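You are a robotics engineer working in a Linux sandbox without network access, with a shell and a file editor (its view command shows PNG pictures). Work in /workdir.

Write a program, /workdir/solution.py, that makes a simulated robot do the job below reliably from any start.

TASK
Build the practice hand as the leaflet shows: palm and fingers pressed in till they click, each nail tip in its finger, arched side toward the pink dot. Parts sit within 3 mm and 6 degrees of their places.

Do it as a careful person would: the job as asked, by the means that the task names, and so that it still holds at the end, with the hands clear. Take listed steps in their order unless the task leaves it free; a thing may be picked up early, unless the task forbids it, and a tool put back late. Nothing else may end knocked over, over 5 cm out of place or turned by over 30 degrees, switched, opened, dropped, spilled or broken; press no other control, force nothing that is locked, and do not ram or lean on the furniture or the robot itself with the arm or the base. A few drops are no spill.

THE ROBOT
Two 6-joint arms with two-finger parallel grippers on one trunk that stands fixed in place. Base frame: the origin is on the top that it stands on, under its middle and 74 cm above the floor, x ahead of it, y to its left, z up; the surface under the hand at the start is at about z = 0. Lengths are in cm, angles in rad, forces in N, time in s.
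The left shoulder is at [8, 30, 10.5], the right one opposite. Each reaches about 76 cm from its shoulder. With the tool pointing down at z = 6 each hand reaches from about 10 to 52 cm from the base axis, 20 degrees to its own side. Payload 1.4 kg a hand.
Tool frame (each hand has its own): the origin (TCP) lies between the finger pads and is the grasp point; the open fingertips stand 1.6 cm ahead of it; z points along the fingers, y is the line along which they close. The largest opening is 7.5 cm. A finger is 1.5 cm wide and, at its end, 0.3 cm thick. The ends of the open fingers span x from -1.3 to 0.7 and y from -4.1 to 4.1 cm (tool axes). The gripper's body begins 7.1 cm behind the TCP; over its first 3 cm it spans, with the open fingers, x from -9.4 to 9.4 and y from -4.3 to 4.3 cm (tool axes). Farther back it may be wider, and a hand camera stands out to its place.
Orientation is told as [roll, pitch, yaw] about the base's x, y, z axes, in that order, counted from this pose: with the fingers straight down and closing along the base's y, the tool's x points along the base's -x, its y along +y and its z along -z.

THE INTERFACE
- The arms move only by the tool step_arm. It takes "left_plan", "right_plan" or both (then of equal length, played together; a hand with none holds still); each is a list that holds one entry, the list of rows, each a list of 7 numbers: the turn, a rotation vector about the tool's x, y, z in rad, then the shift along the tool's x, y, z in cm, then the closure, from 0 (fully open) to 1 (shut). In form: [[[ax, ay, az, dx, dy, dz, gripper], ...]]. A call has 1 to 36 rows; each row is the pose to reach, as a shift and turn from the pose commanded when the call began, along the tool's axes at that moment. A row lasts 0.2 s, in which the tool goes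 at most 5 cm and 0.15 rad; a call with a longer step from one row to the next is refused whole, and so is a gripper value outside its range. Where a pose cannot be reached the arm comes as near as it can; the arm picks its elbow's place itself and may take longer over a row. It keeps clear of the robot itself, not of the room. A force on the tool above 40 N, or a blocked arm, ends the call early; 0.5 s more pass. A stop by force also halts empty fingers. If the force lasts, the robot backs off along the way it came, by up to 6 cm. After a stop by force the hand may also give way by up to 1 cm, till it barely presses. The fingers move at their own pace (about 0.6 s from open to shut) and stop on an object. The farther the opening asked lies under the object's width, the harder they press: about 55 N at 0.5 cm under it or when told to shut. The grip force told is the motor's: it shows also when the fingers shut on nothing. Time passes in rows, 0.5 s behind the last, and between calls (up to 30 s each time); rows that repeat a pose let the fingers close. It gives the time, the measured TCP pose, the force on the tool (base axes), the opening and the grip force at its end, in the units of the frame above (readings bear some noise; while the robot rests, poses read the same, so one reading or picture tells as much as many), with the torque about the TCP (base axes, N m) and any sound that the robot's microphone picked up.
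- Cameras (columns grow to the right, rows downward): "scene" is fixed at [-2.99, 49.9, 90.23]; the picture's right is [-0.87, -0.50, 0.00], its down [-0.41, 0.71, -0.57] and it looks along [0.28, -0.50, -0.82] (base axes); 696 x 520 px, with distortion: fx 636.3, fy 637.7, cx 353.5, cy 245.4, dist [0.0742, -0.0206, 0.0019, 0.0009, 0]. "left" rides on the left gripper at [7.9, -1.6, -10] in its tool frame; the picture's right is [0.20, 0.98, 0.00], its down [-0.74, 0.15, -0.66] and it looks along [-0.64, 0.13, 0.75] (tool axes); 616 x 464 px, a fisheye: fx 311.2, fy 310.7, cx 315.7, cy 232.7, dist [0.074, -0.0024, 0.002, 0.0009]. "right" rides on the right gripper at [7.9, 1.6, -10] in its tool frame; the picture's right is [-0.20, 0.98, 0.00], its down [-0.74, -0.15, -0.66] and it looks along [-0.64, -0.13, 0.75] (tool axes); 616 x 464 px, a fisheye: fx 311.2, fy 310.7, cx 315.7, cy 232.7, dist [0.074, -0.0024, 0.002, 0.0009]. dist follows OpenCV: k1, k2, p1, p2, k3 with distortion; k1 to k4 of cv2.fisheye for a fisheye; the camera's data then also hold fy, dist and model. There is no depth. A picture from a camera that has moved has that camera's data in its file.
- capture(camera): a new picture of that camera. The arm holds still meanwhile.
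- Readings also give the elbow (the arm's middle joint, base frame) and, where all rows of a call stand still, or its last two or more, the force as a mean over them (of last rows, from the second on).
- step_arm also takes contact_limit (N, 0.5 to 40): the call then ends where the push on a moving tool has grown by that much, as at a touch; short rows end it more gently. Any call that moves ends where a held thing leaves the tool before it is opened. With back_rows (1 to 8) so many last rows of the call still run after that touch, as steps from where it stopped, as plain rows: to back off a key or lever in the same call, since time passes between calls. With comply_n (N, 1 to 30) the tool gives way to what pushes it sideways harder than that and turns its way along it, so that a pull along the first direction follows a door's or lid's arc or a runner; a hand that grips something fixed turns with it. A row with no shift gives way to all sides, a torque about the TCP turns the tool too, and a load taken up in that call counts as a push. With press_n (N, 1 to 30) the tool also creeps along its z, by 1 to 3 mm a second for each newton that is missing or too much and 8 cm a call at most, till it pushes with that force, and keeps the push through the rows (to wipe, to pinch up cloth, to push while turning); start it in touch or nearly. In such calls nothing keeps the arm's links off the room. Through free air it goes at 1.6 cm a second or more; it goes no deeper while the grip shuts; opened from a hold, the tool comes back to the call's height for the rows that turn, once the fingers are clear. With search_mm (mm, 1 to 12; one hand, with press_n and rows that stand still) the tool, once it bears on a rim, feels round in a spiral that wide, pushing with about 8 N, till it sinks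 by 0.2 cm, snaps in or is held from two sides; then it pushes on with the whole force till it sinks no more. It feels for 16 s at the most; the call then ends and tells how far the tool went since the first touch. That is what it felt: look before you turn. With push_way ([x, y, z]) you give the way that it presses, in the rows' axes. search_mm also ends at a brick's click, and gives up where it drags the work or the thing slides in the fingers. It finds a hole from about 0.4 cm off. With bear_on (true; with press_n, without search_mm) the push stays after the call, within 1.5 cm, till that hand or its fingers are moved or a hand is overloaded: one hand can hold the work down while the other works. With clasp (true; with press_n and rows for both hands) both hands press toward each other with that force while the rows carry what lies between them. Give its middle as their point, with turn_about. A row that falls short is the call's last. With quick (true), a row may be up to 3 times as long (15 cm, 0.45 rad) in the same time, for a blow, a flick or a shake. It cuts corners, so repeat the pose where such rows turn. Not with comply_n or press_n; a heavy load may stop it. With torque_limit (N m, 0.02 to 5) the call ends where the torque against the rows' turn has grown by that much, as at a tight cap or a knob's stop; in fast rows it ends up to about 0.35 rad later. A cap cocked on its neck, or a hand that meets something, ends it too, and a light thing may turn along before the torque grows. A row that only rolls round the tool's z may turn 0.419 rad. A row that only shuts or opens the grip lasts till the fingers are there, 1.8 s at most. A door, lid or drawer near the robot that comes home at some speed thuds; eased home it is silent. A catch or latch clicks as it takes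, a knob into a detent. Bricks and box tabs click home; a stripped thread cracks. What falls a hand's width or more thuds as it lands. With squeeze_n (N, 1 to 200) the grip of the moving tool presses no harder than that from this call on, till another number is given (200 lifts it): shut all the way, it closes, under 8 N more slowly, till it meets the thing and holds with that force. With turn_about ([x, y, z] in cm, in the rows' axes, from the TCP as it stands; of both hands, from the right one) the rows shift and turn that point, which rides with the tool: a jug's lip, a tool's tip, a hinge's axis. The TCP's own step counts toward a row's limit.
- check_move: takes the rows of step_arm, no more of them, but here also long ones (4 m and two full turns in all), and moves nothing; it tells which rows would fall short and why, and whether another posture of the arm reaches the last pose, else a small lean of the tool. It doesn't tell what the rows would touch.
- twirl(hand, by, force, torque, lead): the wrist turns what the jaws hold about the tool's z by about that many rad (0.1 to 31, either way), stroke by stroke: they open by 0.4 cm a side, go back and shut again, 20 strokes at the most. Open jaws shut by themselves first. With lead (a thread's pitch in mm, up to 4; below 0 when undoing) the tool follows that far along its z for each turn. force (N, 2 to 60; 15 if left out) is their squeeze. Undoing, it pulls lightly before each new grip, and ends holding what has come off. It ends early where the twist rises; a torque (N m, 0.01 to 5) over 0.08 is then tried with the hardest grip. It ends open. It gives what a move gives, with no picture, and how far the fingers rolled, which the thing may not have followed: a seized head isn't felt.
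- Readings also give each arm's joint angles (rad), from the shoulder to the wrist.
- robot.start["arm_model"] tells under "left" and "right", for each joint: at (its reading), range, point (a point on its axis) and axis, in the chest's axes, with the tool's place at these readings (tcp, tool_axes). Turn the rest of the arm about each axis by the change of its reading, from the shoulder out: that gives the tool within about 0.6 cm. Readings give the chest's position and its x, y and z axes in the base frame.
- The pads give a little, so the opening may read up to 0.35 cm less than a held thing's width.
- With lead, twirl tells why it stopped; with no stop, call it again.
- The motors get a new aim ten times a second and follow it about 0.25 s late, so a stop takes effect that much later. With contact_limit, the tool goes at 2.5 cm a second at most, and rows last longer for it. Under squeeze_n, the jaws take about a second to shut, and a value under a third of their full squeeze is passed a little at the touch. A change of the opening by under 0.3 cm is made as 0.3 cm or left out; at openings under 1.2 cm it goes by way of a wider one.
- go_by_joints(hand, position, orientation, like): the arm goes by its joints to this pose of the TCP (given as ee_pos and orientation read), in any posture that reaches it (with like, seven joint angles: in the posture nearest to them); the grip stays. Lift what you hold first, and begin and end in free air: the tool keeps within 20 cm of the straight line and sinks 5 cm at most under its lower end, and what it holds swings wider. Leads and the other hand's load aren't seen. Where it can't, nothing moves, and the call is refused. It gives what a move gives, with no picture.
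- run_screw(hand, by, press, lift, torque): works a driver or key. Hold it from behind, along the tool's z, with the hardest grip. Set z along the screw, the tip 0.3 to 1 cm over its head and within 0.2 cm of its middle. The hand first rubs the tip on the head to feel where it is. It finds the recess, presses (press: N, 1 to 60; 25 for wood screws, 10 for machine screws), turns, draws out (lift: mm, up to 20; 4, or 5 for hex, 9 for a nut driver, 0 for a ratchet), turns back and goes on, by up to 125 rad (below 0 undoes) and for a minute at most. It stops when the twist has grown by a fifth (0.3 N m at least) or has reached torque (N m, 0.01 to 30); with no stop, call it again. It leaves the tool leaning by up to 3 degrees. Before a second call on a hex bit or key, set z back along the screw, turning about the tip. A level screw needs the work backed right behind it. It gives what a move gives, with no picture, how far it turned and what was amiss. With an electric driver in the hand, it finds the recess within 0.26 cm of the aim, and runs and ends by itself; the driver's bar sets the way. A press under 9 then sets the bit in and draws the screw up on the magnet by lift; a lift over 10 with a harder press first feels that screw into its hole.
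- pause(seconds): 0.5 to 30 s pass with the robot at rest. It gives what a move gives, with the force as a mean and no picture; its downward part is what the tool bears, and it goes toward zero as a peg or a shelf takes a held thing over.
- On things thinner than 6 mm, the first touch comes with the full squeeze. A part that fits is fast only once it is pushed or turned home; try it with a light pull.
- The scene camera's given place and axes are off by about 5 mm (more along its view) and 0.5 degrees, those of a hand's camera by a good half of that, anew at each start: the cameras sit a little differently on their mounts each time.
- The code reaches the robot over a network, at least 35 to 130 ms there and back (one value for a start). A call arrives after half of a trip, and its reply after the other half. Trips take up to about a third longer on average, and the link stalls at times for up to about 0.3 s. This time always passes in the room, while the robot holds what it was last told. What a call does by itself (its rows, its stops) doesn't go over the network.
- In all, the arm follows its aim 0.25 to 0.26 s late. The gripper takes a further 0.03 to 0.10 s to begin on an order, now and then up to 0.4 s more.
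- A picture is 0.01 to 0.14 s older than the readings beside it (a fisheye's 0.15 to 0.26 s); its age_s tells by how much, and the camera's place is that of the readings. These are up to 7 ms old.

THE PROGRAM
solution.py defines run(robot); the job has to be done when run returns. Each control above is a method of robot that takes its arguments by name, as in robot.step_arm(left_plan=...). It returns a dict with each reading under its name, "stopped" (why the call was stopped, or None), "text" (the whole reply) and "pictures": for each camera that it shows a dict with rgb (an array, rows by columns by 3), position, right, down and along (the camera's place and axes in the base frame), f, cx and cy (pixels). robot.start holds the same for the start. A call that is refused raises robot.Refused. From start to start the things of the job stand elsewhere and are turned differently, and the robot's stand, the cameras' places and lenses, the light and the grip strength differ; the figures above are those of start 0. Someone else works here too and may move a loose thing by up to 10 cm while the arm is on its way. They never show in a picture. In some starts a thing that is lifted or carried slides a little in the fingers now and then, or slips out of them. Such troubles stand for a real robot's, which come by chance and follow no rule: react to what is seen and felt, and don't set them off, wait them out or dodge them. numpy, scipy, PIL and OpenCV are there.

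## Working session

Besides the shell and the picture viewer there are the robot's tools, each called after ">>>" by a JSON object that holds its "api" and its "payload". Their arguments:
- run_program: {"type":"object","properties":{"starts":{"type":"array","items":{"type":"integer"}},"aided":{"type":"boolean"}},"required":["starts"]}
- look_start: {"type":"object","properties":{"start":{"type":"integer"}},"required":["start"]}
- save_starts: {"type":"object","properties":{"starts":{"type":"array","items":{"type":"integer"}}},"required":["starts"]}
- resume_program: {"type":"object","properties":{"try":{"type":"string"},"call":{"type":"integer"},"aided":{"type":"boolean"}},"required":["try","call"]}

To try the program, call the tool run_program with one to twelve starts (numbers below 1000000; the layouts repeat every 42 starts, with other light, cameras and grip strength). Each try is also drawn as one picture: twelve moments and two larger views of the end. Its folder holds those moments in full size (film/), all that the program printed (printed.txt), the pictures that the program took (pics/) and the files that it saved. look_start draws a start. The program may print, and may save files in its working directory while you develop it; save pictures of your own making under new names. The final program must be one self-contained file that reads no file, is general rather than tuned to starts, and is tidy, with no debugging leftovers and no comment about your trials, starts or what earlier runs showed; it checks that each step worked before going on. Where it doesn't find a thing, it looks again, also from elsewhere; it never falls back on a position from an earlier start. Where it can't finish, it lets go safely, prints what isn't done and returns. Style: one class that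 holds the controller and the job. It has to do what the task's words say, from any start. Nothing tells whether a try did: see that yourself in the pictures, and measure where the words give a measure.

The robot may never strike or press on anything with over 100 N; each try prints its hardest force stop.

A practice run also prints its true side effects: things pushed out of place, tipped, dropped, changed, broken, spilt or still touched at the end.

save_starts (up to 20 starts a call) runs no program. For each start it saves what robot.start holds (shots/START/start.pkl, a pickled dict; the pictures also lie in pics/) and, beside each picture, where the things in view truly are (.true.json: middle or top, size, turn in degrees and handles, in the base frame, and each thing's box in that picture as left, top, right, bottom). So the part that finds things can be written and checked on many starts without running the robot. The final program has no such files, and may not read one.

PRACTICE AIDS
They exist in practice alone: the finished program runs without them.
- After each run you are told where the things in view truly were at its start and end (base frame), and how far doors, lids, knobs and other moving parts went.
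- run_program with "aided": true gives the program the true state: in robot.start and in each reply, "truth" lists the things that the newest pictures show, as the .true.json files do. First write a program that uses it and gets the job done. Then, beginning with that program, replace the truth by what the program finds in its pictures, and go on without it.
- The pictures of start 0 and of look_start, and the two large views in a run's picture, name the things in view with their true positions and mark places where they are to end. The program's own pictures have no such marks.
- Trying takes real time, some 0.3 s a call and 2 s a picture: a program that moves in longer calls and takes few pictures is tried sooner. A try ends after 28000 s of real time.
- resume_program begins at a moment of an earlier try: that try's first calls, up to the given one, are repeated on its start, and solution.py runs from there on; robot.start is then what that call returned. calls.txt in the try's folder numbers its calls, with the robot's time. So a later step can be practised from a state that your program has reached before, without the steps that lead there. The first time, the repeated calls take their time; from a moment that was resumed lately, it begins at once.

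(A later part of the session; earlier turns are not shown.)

```bash
cd /workdir/dev; cat p10_geometry.py p20_shapes.py p22_space.py
```

```text
from types import SimpleNamespace

import cv2
import numpy as np
from scipy.spatial.transform import Rotation

# ---------------------------------------------------------------- geometry
# Lengths are in cm. Poses are 4 x 4 matrices; most helpers take stacks of them.


def turn(axis, angle):
    """Rotation about the x, y or z axis (0, 1 or 2)."""
    angle = np.asarray(angle, float)
    i, j = (axis + 1) % 3, (axis + 2) % 3
    R = np.zeros(angle.shape + (3, 3))
    R[..., axis, axis] = 1
    R[..., i, i] = R[..., j, j] = np.cos(angle)
    R[..., j, i] = np.sin(angle)
    R[..., i, j] = -np.sin(angle)
    return R


def rx(angle):
    return turn(0, angle)


def ry(angle):
    return turn(1, angle)


def rz(angle):
    return turn(2, angle)


def rexp(vector):
    return Rotation.from_rotvec(vector).as_matrix()


def rlog(R):
    return Rotation.from_matrix(R).as_rotvec()


def pose(R=None, p=(0, 0, 0)):
    R = np.eye(3) if R is None else np.asarray(R)
    p = np.asarray(p, float)
    T = np.zeros(np.broadcast_shapes(R.shape[:-2], p.shape[:-1]) + (4, 4))
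    T[..., :3, :3], T[..., :3, 3], T[..., 3, 3] = R, p, 1
    return T


def shift(x, y, z):
    return pose(None, (x, y, z))


def inv(T):
    R = np.swapaxes(T[..., :3, :3], -1, -2)
    return pose(R, -(R @ T[..., :3, 3:])[..., 0])


def app(T, points):
    """Points (one, or rows of them) carried by a pose or by a stack of poses."""
    points = np.asarray(points, float)
    if points.ndim == 1:
        return T[..., :3, :3] @ points + T[..., :3, 3]
    return points @ np.swapaxes(T[..., :3, :3], -1, -2) + T[..., None, :3, 3]


def twist(T):
    return np.concatenate([T[..., :3, 3], rlog(T[..., :3, :3])], -1)


def nudge(x):
    return pose(rexp(x[..., 3:]), x[..., :3])


def adjoint(T):
    """Carries a small motion (shift, turn) from the frame T into its parent frame."""
    R = T[:3, :3]
    return np.block([[R, np.cross(T[:3, 3], R.T).T], [np.zeros((3, 3)), R]])


def norm(v):
    return np.linalg.norm(v, axis=-1)


def unit(v):
    v = np.asarray(v, float)
    return v / (norm(v)[..., None] + 1e-12)


def wrap(angle):
    return (angle + np.pi) % (2 * np.pi) - np.pi


def grid(*axes):
    """Every combination of the given values, as one flat array for each axis."""
    return [a.ravel() for a in np.meshgrid(*axes, indexing="ij")]


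# ---------------------------------------------------------------- the arms
# Joints here: base yaw, shoulder, elbow, wrist pitch, wrist yaw, wrist roll.

SIDE = {"left": 1, "right": -1}
OTHER = {"left": "right", "right": "left"}
LOW = np.array([-2.5, -1.53, 0.55, -1.53, -1.53, -2.05])
HIGH = np.array([2.5, 2.05, 3.05, 1.53, 1.53, 2.05])
STIFFNESS = np.array([80.0, 80, 80, 10, 10, 10])  # N m / rad
FLANGE = np.array([[0.0, 0, 1], [0, 1, 0], [-1, 0, 0]])
DOWN = np.diag([-1.0, 1, -1])
WRIST_TO_TCP = np.array([4.4, 0, 16.63])
FULL_OPENING = 7.5


def shoulder(hand):
    return np.array([6, 30 * SIDE[hand], 10.5])


def chain(hand, q):
    """The tool's pose, and a point and the axis of each joint."""
    q = np.moveaxis(np.asarray(q, float), -1, 0)
    R1 = rz(q[0])
    base = shoulder(hand) + 0 * R1[..., 0]
    upper = base + 2 * R1[..., 0]
    elbow = upper + 26.4 * (R1 @ ry(q[1]))[..., 2]
    pitch = elbow + R1 @ ry(q[1] + q[2] - np.pi / 2) @ [24.5, 0, 6]
    R4 = R1 @ ry(q[1] + q[2] + q[3] - np.pi / 2)
    wrist = pitch + 7.4 * R4[..., 0]
    R = R4 @ rz(q[4]) @ rx(q[5]) @ FLANGE
    points = np.stack([base, upper, elbow, pitch, wrist, wrist], -2)
    axes = np.stack([R1[..., 2], R1[..., 1], R1[..., 1], R1[..., 1], R4[..., 2], R[..., 2]], -2)
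    return pose(R, wrist + R @ WRIST_TO_TCP), points, axes


def fk(hand, q):
    return chain(hand, q)[0]


def jacobian(hand, q, point):
    """Speed of a point on the tool and the tool's spin, for each joint (6 x 6)."""
    _, points, axes = chain(hand, q)
    return np.vstack([np.cross(axes, point - points).T, axes.T])


def ik(hand, T):
    """Joint angles for a tool pose; out of reach, the elbow lies beyond its range."""
    R = T[..., :3, :3]
    w = np.moveaxis(T[..., :3, 3] - R @ WRIST_TO_TCP - shoulder(hand), -1, 0)
    yaw = np.arctan2(w[1], w[0])
    M = rz(-yaw) @ R @ FLANGE.T
    slope = np.arctan2(-M[..., 2, 0], M[..., 0, 0])
    x, z = np.hypot(w[0], w[1]) - 2 - 7.4 * np.cos(slope), w[2] + 7.4 * np.sin(slope)
    fore = np.hypot(24.5, 6)
    c = (x * x + z * z - 26.4 ** 2 - fore ** 2) / (2 * 26.4 * fore)
    bend = np.arccos(np.clip(c, -1, 1))
    q2 = np.arctan2(x, z) - np.arctan2(fore * np.sin(bend), 26.4 + fore * np.cos(bend))
    q3 = bend + np.arctan2(6, 24.5)
    return np.stack([yaw, q2, q3, wrap(slope + np.pi / 2 - q2 - q3),
                     np.arcsin(np.clip(M[..., 1, 0], -1, 1)), np.arctan2(-M[..., 1, 2], M[..., 1, 1])], -1)


def margin(q):
    """How far the joints stay from their ends (rad)."""
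    return np.minimum(q - LOW, HIGH - q).min(-1)


def weight_torque(hand, q):
    """Rough torque of the arm's own weight on each joint (N m)."""
    T, p, axes = chain(hand, q)
    z = T[..., :3, 2]
    links = [((p[..., 1, :] + p[..., 2, :]) / 2, 1.3), ((p[..., 2, :] + p[..., 3, :]) / 2, 0.9),
             (p[..., 4, :], 0.45), (p[..., 4, :] + 3 * z, 0.35), (p[..., 4, :] + 9 * z, 0.6)]
    torque = 0
    for last, (centre, mass) in enumerate(links, 1):
        moment = np.cross(centre[..., None, :] - p, [0, 0, -0.0981 * mass])
        torque = torque + (moment * axes).sum(-1) * (np.arange(6) <= last)
    return torque


def nominal_mount(hand):
    """A hand camera's pose in its tool frame."""
    s = SIDE[hand]
    axes = [[0.2034 * s, 0.9791, 0], [-0.738, 0.1533 * s, -0.6572], [-0.6435, 0.1337 * s, 0.7537]]
    return pose(rexp(rlog(np.transpose(axes))), [7.9, -1.62 * s, -10])


# ---------------------------------------------------------------- cameras


def project(pic, points):
    """Pixels of points that are given in the camera's frame."""
    d, (x, y, z) = pic["dist"], np.moveaxis(np.asarray(points, float), -1, 0)
    if pic["model"] == "fisheye":
        r = np.hypot(x, y) + 1e-9
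        t = np.arctan2(r, z)
        s = t * t
        k = t * (1 + s * (d[0] + s * (d[1] + s * (d[2] + s * d[3])))) / r
        u, v = x * k, y * k
    else:
        a, b = x / np.maximum(z, 0.1), y / np.maximum(z, 0.1)
        s = np.minimum(a * a + b * b, 2)
        k = 1 + s * (d[0] + s * (d[1] + s * d[4]))
        u = a * k + 2 * d[2] * a * b + d[3] * (s + 2 * a * a)
        v = b * k + 2 * d[3] * a * b + d[2] * (s + 2 * b * b)
    return np.stack([u * pic["f"] + pic["cx"], v * pic["fy"] + pic["cy"]], -1)


def rays(pic, pixels):
    """Unit rays through pixels, in the camera's frame."""
    d, (u, v) = pic["dist"], np.moveaxis(np.asarray(pixels, float), -1, 0)
    a, b = (u - pic["cx"]) / pic["f"], (v - pic["cy"]) / pic["fy"]
    if pic["model"] == "fisheye":
        t = r = np.hypot(a, b) + 1e-12
        for _ in range(8):
            s = t * t
            t = r / (1 + s * (d[0] + s * (d[1] + s * (d[2] + s * d[3]))))
        return np.stack([a / r * np.sin(t), b / r * np.sin(t), np.cos(t)], -1)
    x, y = a, b
    for _ in range(6):
        s = x * x + y * y
        k = 1 + s * (d[0] + s * (d[1] + s * d[4]))
        x, y = ((a - 2 * d[2] * x * y - d[3] * (s + 2 * x * x)) / k,
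                (b - 2 * d[3] * x * y - d[2] * (s + 2 * y * y)) / k)
    return unit(np.stack([x, y, np.ones_like(x)], -1))


def in_picture(pic, pixels, border=4):
    height, width = pic["rgb"].shape[:2]
    inside = (pixels > border).all(-1) & (pixels < [width - 1 - border, height - 1 - border]).all(-1)
    if pic["model"] == "fisheye":
        inside &= norm(pixels - [pic["cx"], pic["cy"]]) < 1.15 * pic["f"] - border
    return inside



# ---------------------------------------------------------------- surfaces
# Tones are log colour ratios (red to green, yellow to blue), with grey at zero.

(GREY, TABLE, SKIN, WOOD, GOLD, PINK, RED, PURPLE, YELLOW, TEAL, BLUE), UNSEEN = range(11), -1
TONES = np.array([[0, 0], [-0.13, 0.01], [0.29, 0.31], [0.22, 0.45], [0.27, 0.85], [0.9, 0.1],
                  [1.1, 0.75], [0.36, -0.44], [0.13, 1.1], [-0.6, -0.28], [-0.31, -0.7]])


def surface(corners, faces, tone, crease=0.7):
    """Triangles with their normals and edges; an edge is sharp where it bends by over `crease`."""
    corners, faces = np.asarray(corners, float), np.asarray(faces)
    a, b, c = np.moveaxis(corners[faces], 1, 0)
    normals = unit(np.cross(b - a, c - a))
    edges = np.sort(np.stack([faces, np.roll(faces, -1, 1)], -1).reshape(-1, 2), 1)
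    keys = edges @ [len(corners), 1]
    first = np.unique(keys, return_index=True)[1]
    last = len(keys) - 1 - np.unique(keys[::-1], return_index=True)[1]
    sharp = (first == last) | ((normals[first // 3] * normals[last // 3]).sum(1) < np.cos(crease))
    return SimpleNamespace(corners=corners, faces=faces, normals=normals, edges=edges[first],
                           sides=np.c_[first, last] // 3, sharp=sharp, tones=np.full(len(first), tone))


def loft(rings, tone, crease=0.7):
    """A closed skin over a row of rings."""
    rings = np.asarray(rings, float)
    m, n = rings.shape[:2]
    k, l = np.arange(n), (np.arange(n) + 1) % n
    i, j = ((np.arange(m - 1)[:, None] * n + x).ravel() for x in (k, l))
    cap, top = np.full(n, m * n), (m - 1) * n
    faces = np.vstack([np.c_[i, j, j + n], np.c_[i, j + n, i + n], np.c_[cap, l, k], np.c_[cap + 1, k + top, l + top]])
    corners = np.vstack([rings.reshape(-1, 3), rings[0].mean(0), rings[-1].mean(0)])
    return surface(corners, faces if np.linalg.det(corners[faces]).sum() > 0 else faces[:, ::-1], tone, crease)


def patch(ring, tone, up=True):
    """A mark or the mouth of a hole, seen from one side only."""
    k = np.arange(len(ring))
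    faces = np.c_[np.full(len(k), len(k)), k, np.roll(k, -1)]
    return surface(np.vstack([ring, np.mean(ring, 0)]), faces if up else faces[:, ::-1], tone)


def oval(a, b, z, x=0.0, y=0.0, count=32, power=2.0):
    t = np.arange(count) * 2 * np.pi / count
    r = (abs(np.cos(t)) ** power + abs(np.sin(t)) ** power) ** (-1 / power)
    return np.c_[x + a * r * np.cos(t), y + b * r * np.sin(t), np.full(count, float(z))]


def rect(a, b, z, x=0.0, y=0.0):
    return np.array([[x + a, y + b, z], [x - a, y + b, z], [x - a, y - b, z], [x + a, y - b, z]], float)


def rounded(a, b, radius, z):
    ring = oval(radius, radius, z, count=12)
    corners = rect(a - radius, b - radius, 0)
    return np.vstack([corner + ring[np.arange(3 * k, 3 * k + 4) % 12] for k, corner in enumerate(corners)])


def join(*meshes):
    corners = np.cumsum([0] + [len(m.corners) for m in meshes])
    faces = np.cumsum([0] + [len(m.faces) for m in meshes])
    starts = {"faces": corners, "edges": corners, "sides": faces}
    return SimpleNamespace(**{
        key: np.concatenate([vars(m)[key] + starts[key][k] if key in starts else vars(m)[key]
                             for k, m in enumerate(meshes)]) for key in vars(meshes[0])})


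def moved(mesh, T):
    return SimpleNamespace(**dict(vars(mesh), corners=app(T, mesh.corners), normals=mesh.normals @ T[:3, :3].T))


def jaw_mesh(side):
    levels = ((1.463, -0.586, -0.015, 0.269), (-1.194, -2.93, 0.103, 0.75), (-5.0, -6.284, 0.273, 2.344),
              (-7.0, -8.3, 0.35, 2.8))
    mesh = loft([[[0.69, side * inner, z], [0.69, side * outer, z], [x, side * (inner + 0.3), z], [x, side * inner, z]]
                 for z, x, inner, outer in levels], GREY, np.pi)
    mesh.tones[mesh.corners[mesh.edges, 2].min(1) < -5.01] = UNSEEN
    return mesh


JAWS = {side: jaw_mesh(side) for side in (-1, 1)}
GRIPPER_BODY = loft([rect(5, 5.5, -6.1, -4), rect(5, 5.5, -12, -4)], UNSEEN)


def gripper_mesh(opening):
    return join(*[moved(JAWS[side], shift(0, side * opening / 2, 0)) for side in JAWS], GRIPPER_BODY)

# ---------------------------------------------------------------- free space
# The robot and what it holds are balls (rows of x, y, z, radius); the room is prisms.


def prism(half, centre=(0, 0, 0), radius=0.0, R=None):
    """A box whose upright edges are rounded."""
    return SimpleNamespace(T=pose(R, centre), half=np.array(half, float), radius=radius)


def placed(prisms, T):
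    return [SimpleNamespace(T=T @ s.T, half=s.half, radius=s.radius) for s in prisms]


def distance(solid, points):
    p = abs((points - solid.T[:3, 3]) @ solid.T[:3, :3]) - solid.half
    x, y, z = p[..., 0] + solid.radius, p[..., 1] + solid.radius, p[..., 2]
    flat = np.hypot(np.maximum(x, 0), np.maximum(y, 0)) + np.minimum(np.maximum(x, y), 0) - solid.radius
    return np.hypot(np.maximum(flat, 0), np.maximum(z, 0)) + np.minimum(np.maximum(flat, z), 0)


def filled(prisms):
    """Balls that roughly fill the given prisms."""
    balls = []
    for s in prisms:
        r = s.half.min()
        axes = [np.linspace(r - h, h - r, 1 + int(np.ceil(1.5 * (h - r) / max(r, 0.4)))) for h in s.half]
        points = app(s.T, np.stack(grid(*axes), -1))
        balls.append(np.c_[points, np.maximum(-distance(s, points), 0.1)])
    return np.vstack(balls)


def carried(T, balls):
    points = app(T, balls[:, :3])
    return np.concatenate([points, np.broadcast_to(balls[:, 3:], points.shape[:-1] + (1,))], -1)


def jaw_balls(opening):
    balls = []
    for z, low, inner, outer, count in ((1.3, -0.7, 0, 0.3, 3), (0.5, -1.45, 0, 0.45, 3),
                                        (-0.4, -2.2, 0.05, 0.6, 4), (-1.4, -3.1, 0.1, 0.85, 4),
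                                        (-2.8, -4.3, 0.2, 1.4, 4), (-4.4, -5.8, 0.25, 2.1, 4),
                                        (-6.4, -8.8, 0.3, 2.8, 4)):
        r = (outer - inner) / 2
        balls += [[x, side * (opening / 2 + inner + r), z, r]
                  for x in np.linspace(low + r, 0.7 - r, count) for side in (-1, 1)]
    return np.array(balls)


def gripper_balls(hand, opening):
    body = [[x, y, -8.7, 2.4] for x in (-7, -4.3, -1.4) for y in (-3, 0, 3)]
    motor = [[-4.4, 0, -12.5, 3.6], [-4.4, 0, -16.6, 3.8]]
    camera = [[x, -0.2 * x * SIDE[hand], z, r] for x, z, r in ((1, -14, 1.5), (4.5, -12.7, 1.5), (8.2, -10.9, 2))]
    return np.vstack([jaw_balls(opening), body, motor, camera])


def link_balls(hand, q):
    _, p, axes = chain(hand, q)
    upper, elbow, pitch, wrist = (p[..., k, :] for k in (1, 2, 3, 4))
    along = unit(pitch - elbow)
    crook = elbow + 1.4 * along + 5.8 * np.cross(along, axes[..., 2, :])
    centres = ([upper + (elbow - upper) * t for t in (0, 0.2, 0.4, 0.6, 0.8, 1)]
               + [crook + (pitch - crook) * t for t in (0.05, 0.25, 0.45, 0.65, 0.83, 1)]
               + [wrist + 5.5 * axes[..., 4, :], (pitch + wrist) / 2 + 4 * axes[..., 4, :]])
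    radii = [5.5, 4.5, 4, 4, 4.5, 5.2, 4.5, 4, 3.6, 3.6, 3.8, 4.2, 4, 3.2]
    centres = np.stack(centres, -2)
    return np.concatenate([centres, np.broadcast_to(np.c_[radii], centres.shape[:-1] + (1,))], -1)


def gap_to_prisms(balls, prisms, far=6.0):
    """The least gap for each set of balls, told exactly where it is under `far`."""
    flat = balls.reshape(-1, 4)
    gaps = np.full(len(flat), far)
    low = flat[:, 2] - flat[:, 3]
    for s in prisms:
        extent = abs(s.T[:3, :3]) @ s.half + far
        k = np.flatnonzero(low < s.T[2, 3] + extent[2])
        k = k[(abs(flat[k, :2] - s.T[:2, 3]) - flat[k, 3:] < extent[:2]).all(1)]
        gaps[k] = np.minimum(gaps[k], distance(s, flat[k, :3]) - flat[k, 3])
    return gaps.reshape(balls.shape[:-1]).min(-1)


def gap_to_balls(balls, others, far=6.0):
    flat = balls.reshape(-1, 4)
    gaps = np.full(len(flat), far)
    for ball in others:
        k = np.flatnonzero(abs(flat[:, 1] - ball[1]) - flat[:, 3] < ball[3] + far)
        gaps[k] = np.minimum(gaps[k], norm(flat[k, :3] - ball[:3]) - flat[k, 3] - ball[3])
    return gaps.reshape(balls.shape[:-1]).min(-1)


def gap_to_table(balls):
    return (balls[..., 2] - balls[..., 3]).min(-1)


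FIXTURES = [prism((5.5, 5.5, 4.5), (0, 0, 4.5), 5.5),
            prism((2.5, 2.5, 50), (-15, 0, 53), 2.5, ry(-0.31)),
            prism((4, 10.5, 0.3), (6, 30, 0.3)), prism((4, 10.5, 0.3), (6, -30, 0.3)),
            prism((100, 10, 100), (40, -63, 50)), prism((10, 100, 100), (88, 0, 50))]


LOW_THINGS, LEAFLET_ZONE = prism((30, 60, 5), (46, 0, 5)), prism((20, 60, 15), (66, 0, 6), 0, ry(0.47))
NOBODY = np.zeros((0, 4))
JAW_BALLS = len(jaw_balls(0))


def between(a, b, step=0.05):
    """Joint angles along the straight way from a to b, without a."""
    count = max(int(np.ceil(abs(b - a).max() / step)), 1)
    return a + (b - a) * np.arange(1, count + 1)[:, None] / count


def find_route(start, goal, room, likely, rng, wanted=2.3):
    """Corners of a way through joint space; room(q) tells the gap that postures leave."""
    ends = np.array([start, goal])
    at_ends = np.minimum(room(ends), wanted) - 0.25

    def free(a, b):
        q = between(a, b, 0.04)
        need = np.minimum(at_ends + 6 * abs(q[:, None] - ends).max(-1), wanted).min(-1)
        return (room(q[::4]) >= need[::4]).all() and (room(q) >= need).all()

    if free(start, goal):
        return [goal]
    weights = np.array([1, 1, 1, 0.5, 0.5, 0.3])
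    trees = [[(start, [])], [(goal, [])]]
    for spread in (0.0, 0.2, 0.35, 0.5, 0.7, 1.0):
        seeds = np.vstack([likely, ends, ends.mean(0)])
        vias = likely if spread == 0 else (
            seeds[rng.integers(len(seeds), size=150)] + rng.normal(0, spread, (150, 6)) * [0.6, 0.6, 0.6, 1, 1, 1])
        vias = np.clip(vias, LOW + 0.05, HIGH - 0.05)
        vias = vias[room(vias) >= wanted]
        for via in vias[np.argsort(norm((vias[:, None] - ends) * weights).sum(1))][:16]:
            ways = []
            for tree in trees:
                near = sorted(tree[1:], key=lambda knot: norm((knot[0] - via) * weights))[:2]
                way = next((path + [via] for q, path in tree[:1] + near if free(q, via)), None)
                if way:
                    tree.append((via, way))
                    ways.append(way)
            if len(ways) == 2:
                return ways[0] + ways[1][-2::-1] + [goal]
    return None
```

```bash
cd /workdir/dev; cat p25_parts.py
```

```text
# ---------------------------------------------------------------- the parts
# A part's frame is the one it has in the built hand: z up from where it bears on the part below, -y
# toward the pink dot, the thumb at -x.

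X, Y, Z = np.eye(3)
JAW_CORNERS = np.array([[0.69, 0, 1.46], [-0.59, 0, 1.46], [-2.93, 0, -1.19]])
DISC_TOP, POST_TOP, PEG, NAIL_BED, SLOT_Y, SLOT_DEPTH = 1.38, 7.5, 1.2, 1.4, -0.315, 0.9
NAIL_TONES = {"yellow": YELLOW, "teal": TEAL, "red": RED, "blue": BLUE, "purple": PURPLE}


def grips(point, down, closings, tilts, width, play, pad=0.85, reach=None, cost=0.0, squeeze=200):
    """Ways to hold a part.

    The jaws come along `down`, tilted about their closing line, and take the point `pad` ahead of the
    TCP. With `reach`, they go just that far beyond the point. They are opened by `play` more than `width`.
    """
    found, middle = [], np.array([0.05, 0, pad])
    for closing in closings:
        for tilt in np.radians(tilts):
            R = np.c_[np.cross(closing, down), closing, down] @ ry(tilt)
            ahead = ((JAW_CORNERS - middle) @ R.T @ down).max()
            if reach is None or ahead < 1.35:
                at = point - R @ middle + (0 if reach is None else reach - ahead) * down
                found.append(SimpleNamespace(T=pose(R, at), width=width, opening=min(width + play, FULL_OPENING),
                                             point=np.array(point, float), cost=cost, squeeze=squeeze))
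    return found


def kind(mesh, prisms, tone=GREY, holds=(), rests=(np.eye(4),), turns=(np.eye(4),)):
    """A shape with the ways to hold it, the ways it can lie on the table and the turns that leave it alike."""
    return SimpleNamespace(mesh=mesh, prisms=prisms, balls=filled(prisms), tone=tone, holds=holds, rests=rests,
                           turns=turns)


def stand_kind():
    disc = loft([oval(r, r, z, count=64) for r, z in ((6.2, 0), (6.2, 1.2), (6.05, 1.35))], GREY, np.pi)
    post = loft([rect(0.8, 0.5, 1.2), rect(0.8, 0.5, POST_TOP - 0.2), rect(0.6, 0.3, POST_TOP)], GREY, np.pi)
    return kind(join(disc, post, patch(oval(0.82, 0.82, 1.37, 0, -4.42), PINK)),
                [prism((6.2, 6.2, 0.68), (0, 0, 0.68), 6.2), prism((0.8, 0.5, 3.1), (0, 0, 4.4))])


def leaflet_kind():
    lean = rx(-0.47)
    return kind(moved(loft([rect(21, 0.1, 0), rect(21, 0.1, 29.7)], GREY), pose(lean)),
                [prism((21, 2, 14), lean @ [0, 1.8, 16], 0, lean), prism((21, 2, 2), (0, 2, 2)),
                 prism((21, 4, 12), (0, 16, 12))])


def rack_kind(a, b, top, hole, places):
    holes = [patch(rect(*hole, top + 0.01, x), WOOD) for x in places]
    return kind(join(loft([rounded(a, b, 0.4, 0), rounded(a, b, 0.4, top)], WOOD), *holes),
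                [prism((a, b, top / 2), (0, 0, top / 2), 0.4)], WOOD)


def ring_kind(a, b, height, tone):
    mesh = join(loft([oval(a, b, 0, count=40), oval(a, b, height, count=40)], tone),
                patch(rect(0.84, 0.54, height + 0.01), tone), patch(rect(0.84, 0.54, -0.01), tone, False))
    over = pose(rx(np.pi), (0, 0, height))
    holds = grips(0.3 * height * Z, -Z, (Y, -Y), range(-45, 46, 15), 2 * b, 2.0, reach=0.08)
    holds += [SimpleNamespace(**dict(vars(hold), T=over @ hold.T, point=app(over, hold.point))) for hold in holds]
    rests = [np.eye(4)]
    if height > 2:
        rests.append(pose(rx(np.pi / 2), (0, 0, b)))
        for side in (Y, -Y):
            holds += grips(height / 2 * Z + 1.2 * side, -side, (Z, -Z), (-30, 0, 30), height, 2.0, cost=1.0)
    return kind(mesh, [prism((a, b, height / 2), (0, 0, height / 2), b)], tone, holds, rests,
                [turned @ pose(rz(yaw)) for turned in (np.eye(4), over) for yaw in (0, np.pi)])


def palm_kind():
    body = ((0, 2.8, 2, 2), (0.8, 2.99, 1.935, 2.13), (1.8, 3.53, 1.845, 2.4), (3, 3.98, 1.78, 2.62),
            (4.2, 4.29, 1.675, 2.95), (5.5, 4.43, 1.58, 3.2), (6.8, 4.52, 1.465, 3.63), (8, 4.385, 1.105, 4))
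    stub = ((0.55, -2.33, 0.6, 0.75), (1.3, -3.26, 1.41, 1.36), (2, -4.315, 1.36, 1.5), (2.7, -5.225, 1.385, 1.4),
            (3.4, -5.66, 1.3, 1.29), (4.2, -6, 1.125, 1.115))
    mesh = join(loft([oval(a, b, z, power=power) for z, a, b, power in body], SKIN),
                loft([oval(a, b, z, x, count=20) for z, x, a, b in stub], SKIN, 1.0),
                *[patch(rect(0.477, 0.374, z + 0.01, x), SKIN) for x, z in ((-6, 4.2), (-3.3, 8), (-1.1, 8), (1.1, 8), (3.3, 8))],
                patch(rect(0.826, 0.526, -0.01), SKIN, False))
    prisms = [prism((3.2, 1.9, 1), (0, 0, 1), 1.8), prism((4.2, 1.75, 1.5), (0, 0, 3.5), 1.4),
              prism((4.5, 1.5, 1.5), (0, 0, 6.5), 0.9), prism((1, 1.4, 1.6), (-4.5, 0, 2.2), 0.9, ry(-0.9)),
              prism((1.2, 1.2, 0.6), (-5.9, 0, 3.6), 1.2)]
    holds = grips((0, 0, 6.2), -Z, (Y, -Y), range(-60, 61, 15), 3.0, 2.4, pad=0.3)
    inward, _, across = ry(0.2).T
    holds += grips((-5, 0, 4.9), inward, (across, -across), range(-90, 91, 10), 6.55, 1.0, 0.75, 0.7, squeeze=35)
    return kind(mesh, prisms, SKIN, holds, [pose(rx(side * 1.655), (0, 0, 2.02)) for side in (1, -1)] + [np.eye(4)])


def digit_kind(length, lean=0.0):
    """A finger; the thumb's tip stands `lean` to the side of its peg."""
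    ledge = length - NAIL_BED

    def bow(z):
        return lean * np.sin(np.pi / 2 * min(z / (0.8 * ledge), 1))

    levels = ((0, 0.8), (0.017, 0.925), (0.22, 0.868), (0.44, 0.888), (0.555, 0.928), (0.68, 0.876), (0.85, 0.895), (1, 0.875))
    rings = [oval(r, r, share * ledge, bow(share * ledge), count=24) for share, r in levels]
    for z, r in ((0.01, 0.875), (0.42, 0.885), (0.77, 0.838), (1.09, 0.672), (1.3, 0.415), (1.4, 0.15)):
        rings.append(np.maximum(oval(r, r, ledge + z, lean, count=24), [-9, -0.115, 0]))
    peg = loft([rect(0.33, 0.24, -PEG), rect(0.45, 0.358, 0.13 - PEG), rect(0.45, 0.358, 0)], GREY, np.pi)
    mesh = join(loft(rings, SKIN, 0.95), peg, patch(rect(0.635, 0.19, ledge + 0.02, lean, SLOT_Y), SKIN))
    prisms = [prism((0.45, 0.36, 0.6), (0, 0, -0.6)), prism((0.9, 0.9, 1), (bow(1), 0, 1), 0.9),
              prism((0.9, 0.9, ledge / 2 - 1), (lean, 0, ledge / 2 + 1), 0.9),
              prism((0.7, 0.45, 0.6), (lean, 0.35, ledge + 0.6), 0.4)]
    around = rz(np.radians(range(0, 360, 15)))[:, :, 1]
    holds = []
    for pad, cost in ((0.5, 0.0), (1.0, 0.3)):
        holds += grips((lean, 0, ledge - 0.9), -Z, around, range(-90, 91, 15), 1.8, 1.5, pad, cost=cost)
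    holds += grips((bow(1), 0, 1), Z, around, (-90, -75, -60, -45, 45, 60, 75, 90), 1.8, 1.5, 1.0, cost=0.6)
    rolls = (0.18, np.pi - 0.18, np.pi / 2) if lean else np.arange(8) * np.pi / 4
    rests = [pose(rx(np.pi / 2 - (0.062 if lean else 0)) @ rz(roll), (0, 0, 0.92)) for roll in rolls]
    digit = kind(mesh, prisms, SKIN, holds, rests)
    digit.slot = shift(lean, SLOT_Y, ledge - SLOT_DEPTH)
    return digit


def nail_kind(tone):
    u = np.linspace(-1, 1, 7)
    rings = [np.vstack([np.c_[half * u, arch * u * u - 0.16, z + 0 * u], np.c_[half * u, arch * u * u - 0.14, z + 0 * u][::-1]])
             for z, half, arch in ((0, 0.595, 0.3), (1.6, 0.585, 0.3), (2.3, 0.54, 0.3), (2.9, 0.465, 0.28), (3.52, 0.36, 0.23))]
    holds = grips((0, 0, 3.0), -Z, (Y, -Y), range(-50, 51, 10), 0.32, 1.3, reach=0.55)
    for side in (Y, -Y):
        holds += grips((0, 0, 0.8), side, (X, -X), (0,), 1.2, 1.5, reach=0.08, cost=1.0)
    return kind(loft(rings, tone, 1.0), [prism((0.6, 0.16, 1.75), (0, 0, 1.75))], tone, holds,
                [pose(rx(side * np.pi / 2), (0, 0, 0.16)) for side in (1, -1)])


MEDIUM = digit_kind(7.1)
KINDS = {"stand": stand_kind(), "leaflet": leaflet_kind(),
         "finger rack": rack_kind(10.8, 2.4, 1.8, (0.52, 0.42), np.arange(-2, 3) * 4.2),
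         "tip rack": rack_kind(8.8, 2.0, 1.33, (0.66, 0.22), np.arange(-2, 3) * 3.4),
         "cuff": ring_kind(3.18, 2.38, 1.0, GOLD), "wrist piece": ring_kind(2.82, 2.01, 3.0, SKIN), "palm": palm_kind(),
         "index finger": MEDIUM, "middle finger": digit_kind(8.2), "ring finger": MEDIUM,
         "thumb": digit_kind(5.6, -1.1), "short finger": digit_kind(5.6),
         **{colour + " nail": nail_kind(tone) for colour, tone in NAIL_TONES.items()}}


def seat(base, T, depth, clicks=False):
    """Where a part goes on its base, and how far it slides from the first touch till it is there."""
    return SimpleNamespace(base=base, T=T, depth=depth, clicks=clicks)


def post_seat(z, clicks=False):
    return seat("stand", shift(0, 0, DISC_TOP + z), POST_TOP - DISC_TOP - z, clicks)


# The leaflet's steps; within a step the order is free.
STEPS = [{"cuff": post_seat(0)}, {"wrist piece": post_seat(1)}, {"palm": post_seat(4, True)},
         {name + " finger": seat("palm", shift(x, 0, 8), PEG, True)
          for name, x in (("index", -3.3), ("middle", -1.1), ("ring", 1.1))},
         {"thumb": seat("palm", shift(-6, 0, 4.2), PEG, True), "short finger": seat("palm", shift(3.3, 0, 8), PEG, True)},
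         {colour + " nail": seat(digit, KINDS[digit].slot, SLOT_DEPTH)
          for colour, digit in (("red", "thumb"), ("purple", "index finger"), ("yellow", "middle finger"),
                                ("teal", "ring finger"), ("blue", "short finger"))}]
SEATS = {name: place for step in STEPS for name, place in step.items()}
RACKED = {**{name + " finger": ("finger rack", shift(x, 0, 1.8)) for name, x in (("index", -4.2), ("ring", 4.2), ("middle", 8.4))},
          **{colour + " nail": ("tip rack", shift(3.4 * (k - 2), 0, 0.42)) for k, colour in enumerate(NAIL_TONES)}}
IN_SEAT = [0.04, 0.04, 0.02, 0.02, 0.02, 0.03]
```

```bash
cd /workdir/dev; cat p30_vision.py p35_search.py
```

```text
# ---------------------------------------------------------------- fitting shapes to pictures

OPPONENT = np.array([[0.3, 0.5, 0.2], [1.6, -1.6, 0], [0.5, 0.5, -1.0]], np.float32)


def chroma(rgb):
    r, g, b = np.moveaxis(np.log(np.maximum(rgb, 0) + 4), -1, 0)
    return np.stack([r - g, (r + g) / 2 - b], -1)


def likeness(rgb, tones):
    """How well colours go with tones, from 0 to 1; lenient, for light and shade."""
    want = TONES[tones]
    return 1 / (1 + (norm(chroma(rgb) - want) / (0.13 + 0.35 * norm(want))) ** 4)


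def sample(image, pixels):
    xy = np.asarray(pixels, np.float32)
    return cv2.remap(image, xy[..., 0], xy[..., 1], cv2.INTER_CUBIC, borderMode=cv2.BORDER_REPLICATE)


def subset(points, keep):
    return SimpleNamespace(**{key: value[keep] for key, value in vars(points).items()})


def outline(pic, mesh, T, gap):
    """Points, `gap` pixels apart, on the outline and the creases of a mesh at T in the camera's frame."""
    corners = app(T, mesh.corners)
    front = (((mesh.normals @ T[:3, :3].T) * corners[mesh.faces[:, 0]]).sum(1) < 0)[mesh.sides]
    rim = front[:, 0] != front[:, 1]
    edge = np.flatnonzero((rim | (mesh.sharp & front[:, 0])) & (mesh.tones != UNSEEN))
    ends = corners[mesh.edges[edge]]
    lengths = norm(np.diff(project(pic, ends), axis=1))[:, 0] * (ends[..., 2].min(1) > 1)
    marks = np.r_[0, np.cumsum(lengths)]
    gap = max(gap, marks[-1] / 450)
    at = np.arange(gap / 2, marks[-1], gap)
    k = np.searchsorted(marks, at) - 1
    share, edge, a, b = ((at - marks[k]) / lengths[k])[:, None], edge[k], ends[k, 0], ends[k, 1]
    point = a + (b - a) * share
    pixel = project(pic, point)
    normal = unit(project(pic, point + 0.01 * unit(b - a)) - pixel)[:, ::-1] * [1, -1]
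    face = corners[mesh.faces[np.where(front[edge, 0], *mesh.sides[edge].T)]].mean(1)
    normal *= -np.sign(((project(pic, point + 0.01 * unit(face - point)) - pixel) * normal).sum(1))[:, None]
    points = SimpleNamespace(point=point, local=app(inv(T), point), pixel=pixel, normal=normal, edge=edge,
                             share=share, tone=mesh.tones[edge], rim=rim[edge])
    return subset(points, in_picture(pic, pixel))


def depth(directions, mesh, T):
    """The distance along unit rays to a mesh; infinite where they miss it."""
    corners, result = app(T, mesh.corners), np.full(len(directions), np.inf)
    middle = (corners.max(0) + corners.min(0)) / 2
    beyond = middle @ middle - norm(corners - middle).max() ** 2
    near = np.flatnonzero(directions @ middle > np.sqrt(beyond)) if beyond > 0 else np.arange(len(directions))
    if len(near):
        normals, faces = mesh.normals @ T[:3, :3].T, corners[mesh.faces]
        offsets = (normals * faces[:, 0]).sum(1)
        normals, faces, offsets = normals[offsets < 0], faces[offsets < 0], offsets[offsets < 0]
        walls, d = np.cross(faces, np.roll(faces, -1, 1)).astype(np.float32), directions[near].astype(np.float32)
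        i, j = np.nonzero((d @ walls[:, 0].T <= 0) & (d @ walls[:, 1].T <= 0) & (d @ walls[:, 2].T <= 0))
        np.minimum.at(result, near[i], offsets[j] / np.minimum((d[i] * normals[j]).sum(1), -1e-9))
    return result


def behind_balls(points, balls):
    """Which points are hidden from the origin; both may come in stacks."""
    along = unit(points) @ np.swapaxes(balls[..., :3], -1, -2)
    clear = (norm(balls[..., :3]) ** 2 - balls[..., 3] ** 2)[..., None, :]
    return ((along > 0) & (along < norm(points)[..., None]) & (along ** 2 > clear)).any(-1)


def seen_outline(item, gap=3.0):
    """The outline of an item, without what other things hide or nearly hide."""
    pic = item.pic
    points = outline(pic, item.mesh, item.T, gap)
    if len(points.point):
        points = subset(points, depth(unit(points.point), item.mesh, item.T) > norm(points.point) - 0.1)
        points = subset(points, ~behind_balls(points.point, pic["balls"]))
    beside = rays(pic, np.vstack([points.pixel + side * points.normal for side in (-2.5, 2.5)]))
    nearest = np.full(len(beside), np.inf)
    for other in pic["items"]:
        if other is not item:
            nearest = np.minimum(nearest, depth(beside, other.mesh, other.T))
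    return subset(points, nearest.reshape(2, -1).min(0) > norm(points.point) - 0.3)


def edge_worth(points, inner, outer, contrast, plain):
    """How much steps of colour look like the edges that are expected at these points."""
    tone, rim = points.tone[:, None], points.rim[:, None]
    inside, outside = likeness(inner, tone), likeness(outer, tone)
    fits = np.where(rim, inside * (1 - 0.6 * outside * (tone != GREY)), np.maximum(inside, outside))
    return contrast ** 2 / (contrast ** 2 + plain ** 2) * (0.1 + 0.9 * fits)


def find_edges(pic, points, reach):
    """Adds to each point the four best steps of colour across its line: offsets in pixels, and worth."""
    steps = np.arange(-reach - 2, reach + 2.01, 0.5)
    line = points.pixel[:, None] + steps[:, None] * points.normal[:, None]
    along = (points.normal[:, ::-1] * [-1, 1])[:, None]
    profile = sum(sample(pic["soft"], line + k * along) for k in (-1, 0, 1)) / 3
    colours, at = profile @ OPPONENT.T, (steps[3:] + steps[:-3])[1:-1] / 2
    rise = norm(colours[:, 3:] - colours[:, :-3])
    contrast = (rise / ((colours[:, 3:, 0] + colours[:, :-3, 0]) / 2 + 25))[:, 1:-1]
    contrast *= (rise[:, 1:-1] > rise[:, :-2]) & (rise[:, 1:-1] >= rise[:, 2:])
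    i, k = np.arange(len(rise))[:, None], np.argsort(-contrast * np.exp(-0.5 * (at / reach) ** 2), axis=1)[:, :4]
    a, b, c = rise[i, k], rise[i, k + 1], rise[i, k + 2]
    points.offsets = at[k] + 0.25 * np.clip((a - c) / np.minimum(a - 2 * b + c, -1e-6), -2, 2)
    worth = edge_worth(points, profile[i, np.maximum(k - 2, 0)], profile[i, np.minimum(k + 7, len(steps) - 1)],
                       contrast[i, k], 0.05)
    points.worth = worth * np.sqrt(contrast[i, k] / (contrast[i, k].max(1, keepdims=True) + 1e-6))


def pixel_rates(pic, T, local):
    """Where points of a body appear, and how fast they move there with a small motion of the body."""
    point = app(T, local)
    pixel = project(pic, point)
    rates = np.stack([project(pic, point + 1e-3 * axis) - pixel for axis in T[:3, :3].T], -1) * 1e3
    return pixel, np.concatenate([rates, np.cross(local[:, None], rates)], -1)


def misfit(item, sigma):
    """For each point: how far off its edge lies, how sure that is, and the rates for the item's motion."""
    points = item.points
    pixel, rates = pixel_rates(item.pic, item.T, points.local)
    offsets = points.offsets - ((pixel - points.pixel) * points.normal).sum(1)[:, None]
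    odds = points.worth * np.exp(-0.5 * (offsets / sigma) ** 2)
    total = odds.sum(1)
    return ((odds ** 2 * offsets).sum(1) / ((odds ** 2).sum(1) + 1e-12), total / (total + 0.15),
            np.einsum("ni,nij->nj", points.normal, rates))


def best_shift(item, points, spread):
    """The shift in the picture, within a 2 x 2 covariance, that lays an outline best on edges."""
    reach = min(3 * np.sqrt(np.linalg.eigvalsh(spread)[1]), 60)
    step = max(1.5, reach / 16)
    shifts = np.stack(grid(*[np.arange(-(reach // step), reach // step + 1) * step] * 2), -1)
    far = ((shifts @ np.linalg.inv(spread)) * shifts).sum(1)
    shifts, far = shifts[far < 10], far[far < 10]
    points = subset(points, slice(None, None, 1 + len(points.point) // 100))
    inner, outer = (sample(item.pic["soft"], (points.pixel + side * points.normal)[:, None] + shifts)
                    for side in (-0.5 - step, 0.5 + step))
    contrast = norm((inner - outer) @ OPPONENT.T) / ((inner + outer) @ OPPONENT[0] / 2 + 25)
    return shifts[np.argmax(edge_worth(points, inner, outer, contrast, 0.12).mean(0) - 0.008 * far)]


def fit_items(items, expected, spread):
    """Moves items onto the edges in their pictures.

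    Their motions (six numbers each) are known beforehand as a mean and a covariance. Gives the
    fitted motions and the weight that the pictures lend them; each item gets a score from 0 to 1.
    """
    starts, motions, size = [item.T for item in items], np.zeros(len(expected)), len(expected)
    slots = [slice(k, k + 6) for k in range(0, size, 6)]

    def carry():
        for item, start, slot in zip(items, starts, slots):
            item.T = start @ nudge(motions[slot])

    unsure, reach = spread.copy(), 2.0
    for item, slot in zip(items, slots):
        points = seen_outline(item, 4.0)
        if len(points.point) < 12:
            continue
        rates = pixel_rates(item.pic, item.T, points.local)[1]
        mean = rates.mean(0)
        blur = mean @ unsure[slot, slot] @ mean.T + 0.5 * np.eye(2)
        if np.trace(blur) > 2.5 ** 2:
            gain = unsure[:, slot] @ mean.T @ np.linalg.inv(blur + np.eye(2))
            motions += gain @ best_shift(item, points, blur)
            unsure -= gain @ mean @ unsure[slot]
            carry()
        reach = max(reach, 2.5 * np.sqrt(np.einsum("nij,jk,nik->", rates, unsure[slot, slot], rates) / len(rates)))
    for reach in [r for r in (12, 6) if r < 1.7 * reach] + [3, 2]:
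        for item in items:
            item.points = seen_outline(item, 4.0 if reach > 2 else 2.5)
            if len(item.points.point):
                find_edges(item.pic, item.points, reach)
        for sigma in np.geomspace(reach / 2, max(reach / 6, 0.6), 4):
            weight, pull = np.zeros((size, size)), np.zeros(size)
            for item, slot in zip(items, slots):
                if len(item.points.point):
                    off, sure, rates = misfit(item, sigma)
                    rates = np.c_[rates, item.points.rim]
                    weighted = rates.T * sure / (1.5 * sigma) ** 2
                    H, b = weighted @ rates, weighted @ off
                    swell = H[:6, 6] / (H[6, 6] + 1 / 0.25 ** 2)
                    weight[slot, slot], pull[slot] = H[:6, :6] - np.outer(swell, H[6, :6]), b[:6] - swell * b[6]
            motions = expected + spread @ np.linalg.solve(np.eye(size) + weight @ spread,
                                                          pull + weight @ (motions - expected))
            carry()
    for item in items:
        item.count = len(item.points.point)
        item.score = misfit(item, 0.8)[1].mean() if item.count else 0.0
    return motions, weight


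# ---------------------------------------------------------------- searching pictures
# A picture is laid flat on the table, and the shadow that a shape would cast from the camera is slid over it.

CELL = 1 / 3
TABLE_X, TABLE_Y = np.arange(-2, 76, CELL), np.arange(-51, 58, CELL)


def greenness(rgb):
    red, yellow = np.moveaxis(chroma(rgb), -1, 0)
    return np.clip((-red - 0.035) / 0.05, 0, 1) * (abs(yellow) < 0.25)


def evidence(rgb, tone):
    """Up to 1 where colours speak for a thing of a tone, and -1 where they show the bare table."""
    green = greenness(rgb)
    if tone == GREY:
        return np.clip((90 - rgb.mean(-1)) / 20, 0, 1) * (norm(chroma(rgb)) < 0.25) * (1 - green) - green
    nearest = norm(chroma(rgb)[..., None, :] - TONES).argmin(-1) == tone
    like = likeness(rgb, tone) * (0.6 + 0.4 * nearest)
    return like - green * (1 - like)


def cloud(mesh, tone):
    """Points all over the faces of a mesh that have a tone."""
    rng, faces = np.random.default_rng(0), mesh.corners[mesh.faces[np.unique(mesh.sides[mesh.tones == tone])]]
    areas = norm(np.cross(faces[:, 1] - faces[:, 0], faces[:, 2] - faces[:, 0])) / 2
    k = rng.choice(len(faces), int(22 * areas.sum()), p=areas / areas.sum())
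    return np.einsum("ni,nij->nj", rng.dirichlet([1, 1, 1], len(k)), faces[k])


def shadow_score(signs, points, eye, seed, reach):
    """Slides the shadow of points, set about a cell, over a map of evidence: the best score and cell."""
    points = points + [TABLE_X[seed[0]], TABLE_Y[seed[1]], 0]
    flat = eye[:2] + (points[:, :2] - eye[:2]) * eye[2] / np.maximum(eye[2] - points[:, 2:], 3)
    cells = np.rint((flat - [TABLE_X[0], TABLE_Y[0]]) / CELL).astype(int)
    low, size = cells.min(0) - 4, np.ptp(cells, axis=0) + 9
    shadow = np.zeros(size, np.float32)
    shadow[tuple((cells - low).T)] = 1
    shadow = cv2.morphologyEx(shadow, cv2.MORPH_CLOSE, np.ones((3, 3)))
    band = cv2.dilate(shadow, np.ones((7, 7))) - cv2.dilate(shadow, np.ones((3, 3)))
    shadow = cv2.blur(shadow, (3, 3)) * shadow
    window = cv2.warpAffine(signs, np.c_[np.eye(2), reach - low[::-1]], (size[::-1] + 2 * reach).tolist())
    scores = (cv2.matchTemplate(window, shadow, cv2.TM_CCORR) / shadow.sum()
              - 0.7 * cv2.matchTemplate(np.maximum(window, 0), band, cv2.TM_CCORR) / band.sum())
    return scores.max(), seed + np.unravel_index(scores.argmax(), scores.shape) - reach


def candidates(signs, kind, eye):
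    """Scores and poses at which a thing may lie, by a map of evidence."""
    points = cloud(kind.mesh, kind.tone)
    middle, size = points.mean(0), np.ptp(points, axis=0).max()
    mass = cv2.GaussianBlur(np.maximum(signs, 0), (0, 0), size / 5 / CELL)
    least, yaws, found = 0.15 * len(points) / 22 / size ** 2, np.radians(range(0, 360, 10)), []
    for _ in range(7):
        seed = np.array(np.unravel_index(mass.argmax(), mass.shape))
        if mass.max() < least:
            break
        cv2.circle(mass, seed[::-1].tolist(), int(0.6 * size / CELL), 0, -1)
        for rest in kind.rests:
            poses = pose(rz(yaws)) @ shift(*-app(rest, middle)[:2], 0) @ rest
            tried = [shadow_score(signs, app(T, points), eye, seed, int((2 + 0.3 * size) / CELL)) for T in poses]
            scores = np.array([score for score, _ in tried])
            peaks = np.flatnonzero(scores >= np.max([np.roll(scores, k) for k in range(-4, 5)], 0))
            found += [(scores[k], shift(*(tried[k][1] * CELL + [TABLE_X[0], TABLE_Y[0]]), 0) @ poses[k]) for k in peaks]
            if scores.max() < 0.2:
                break
    best = max([score for score, _ in found], default=0)
    return sorted([find for find in found if find[0] > max(0.35, best - 0.2)], key=lambda find: -find[0])[:32]
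```

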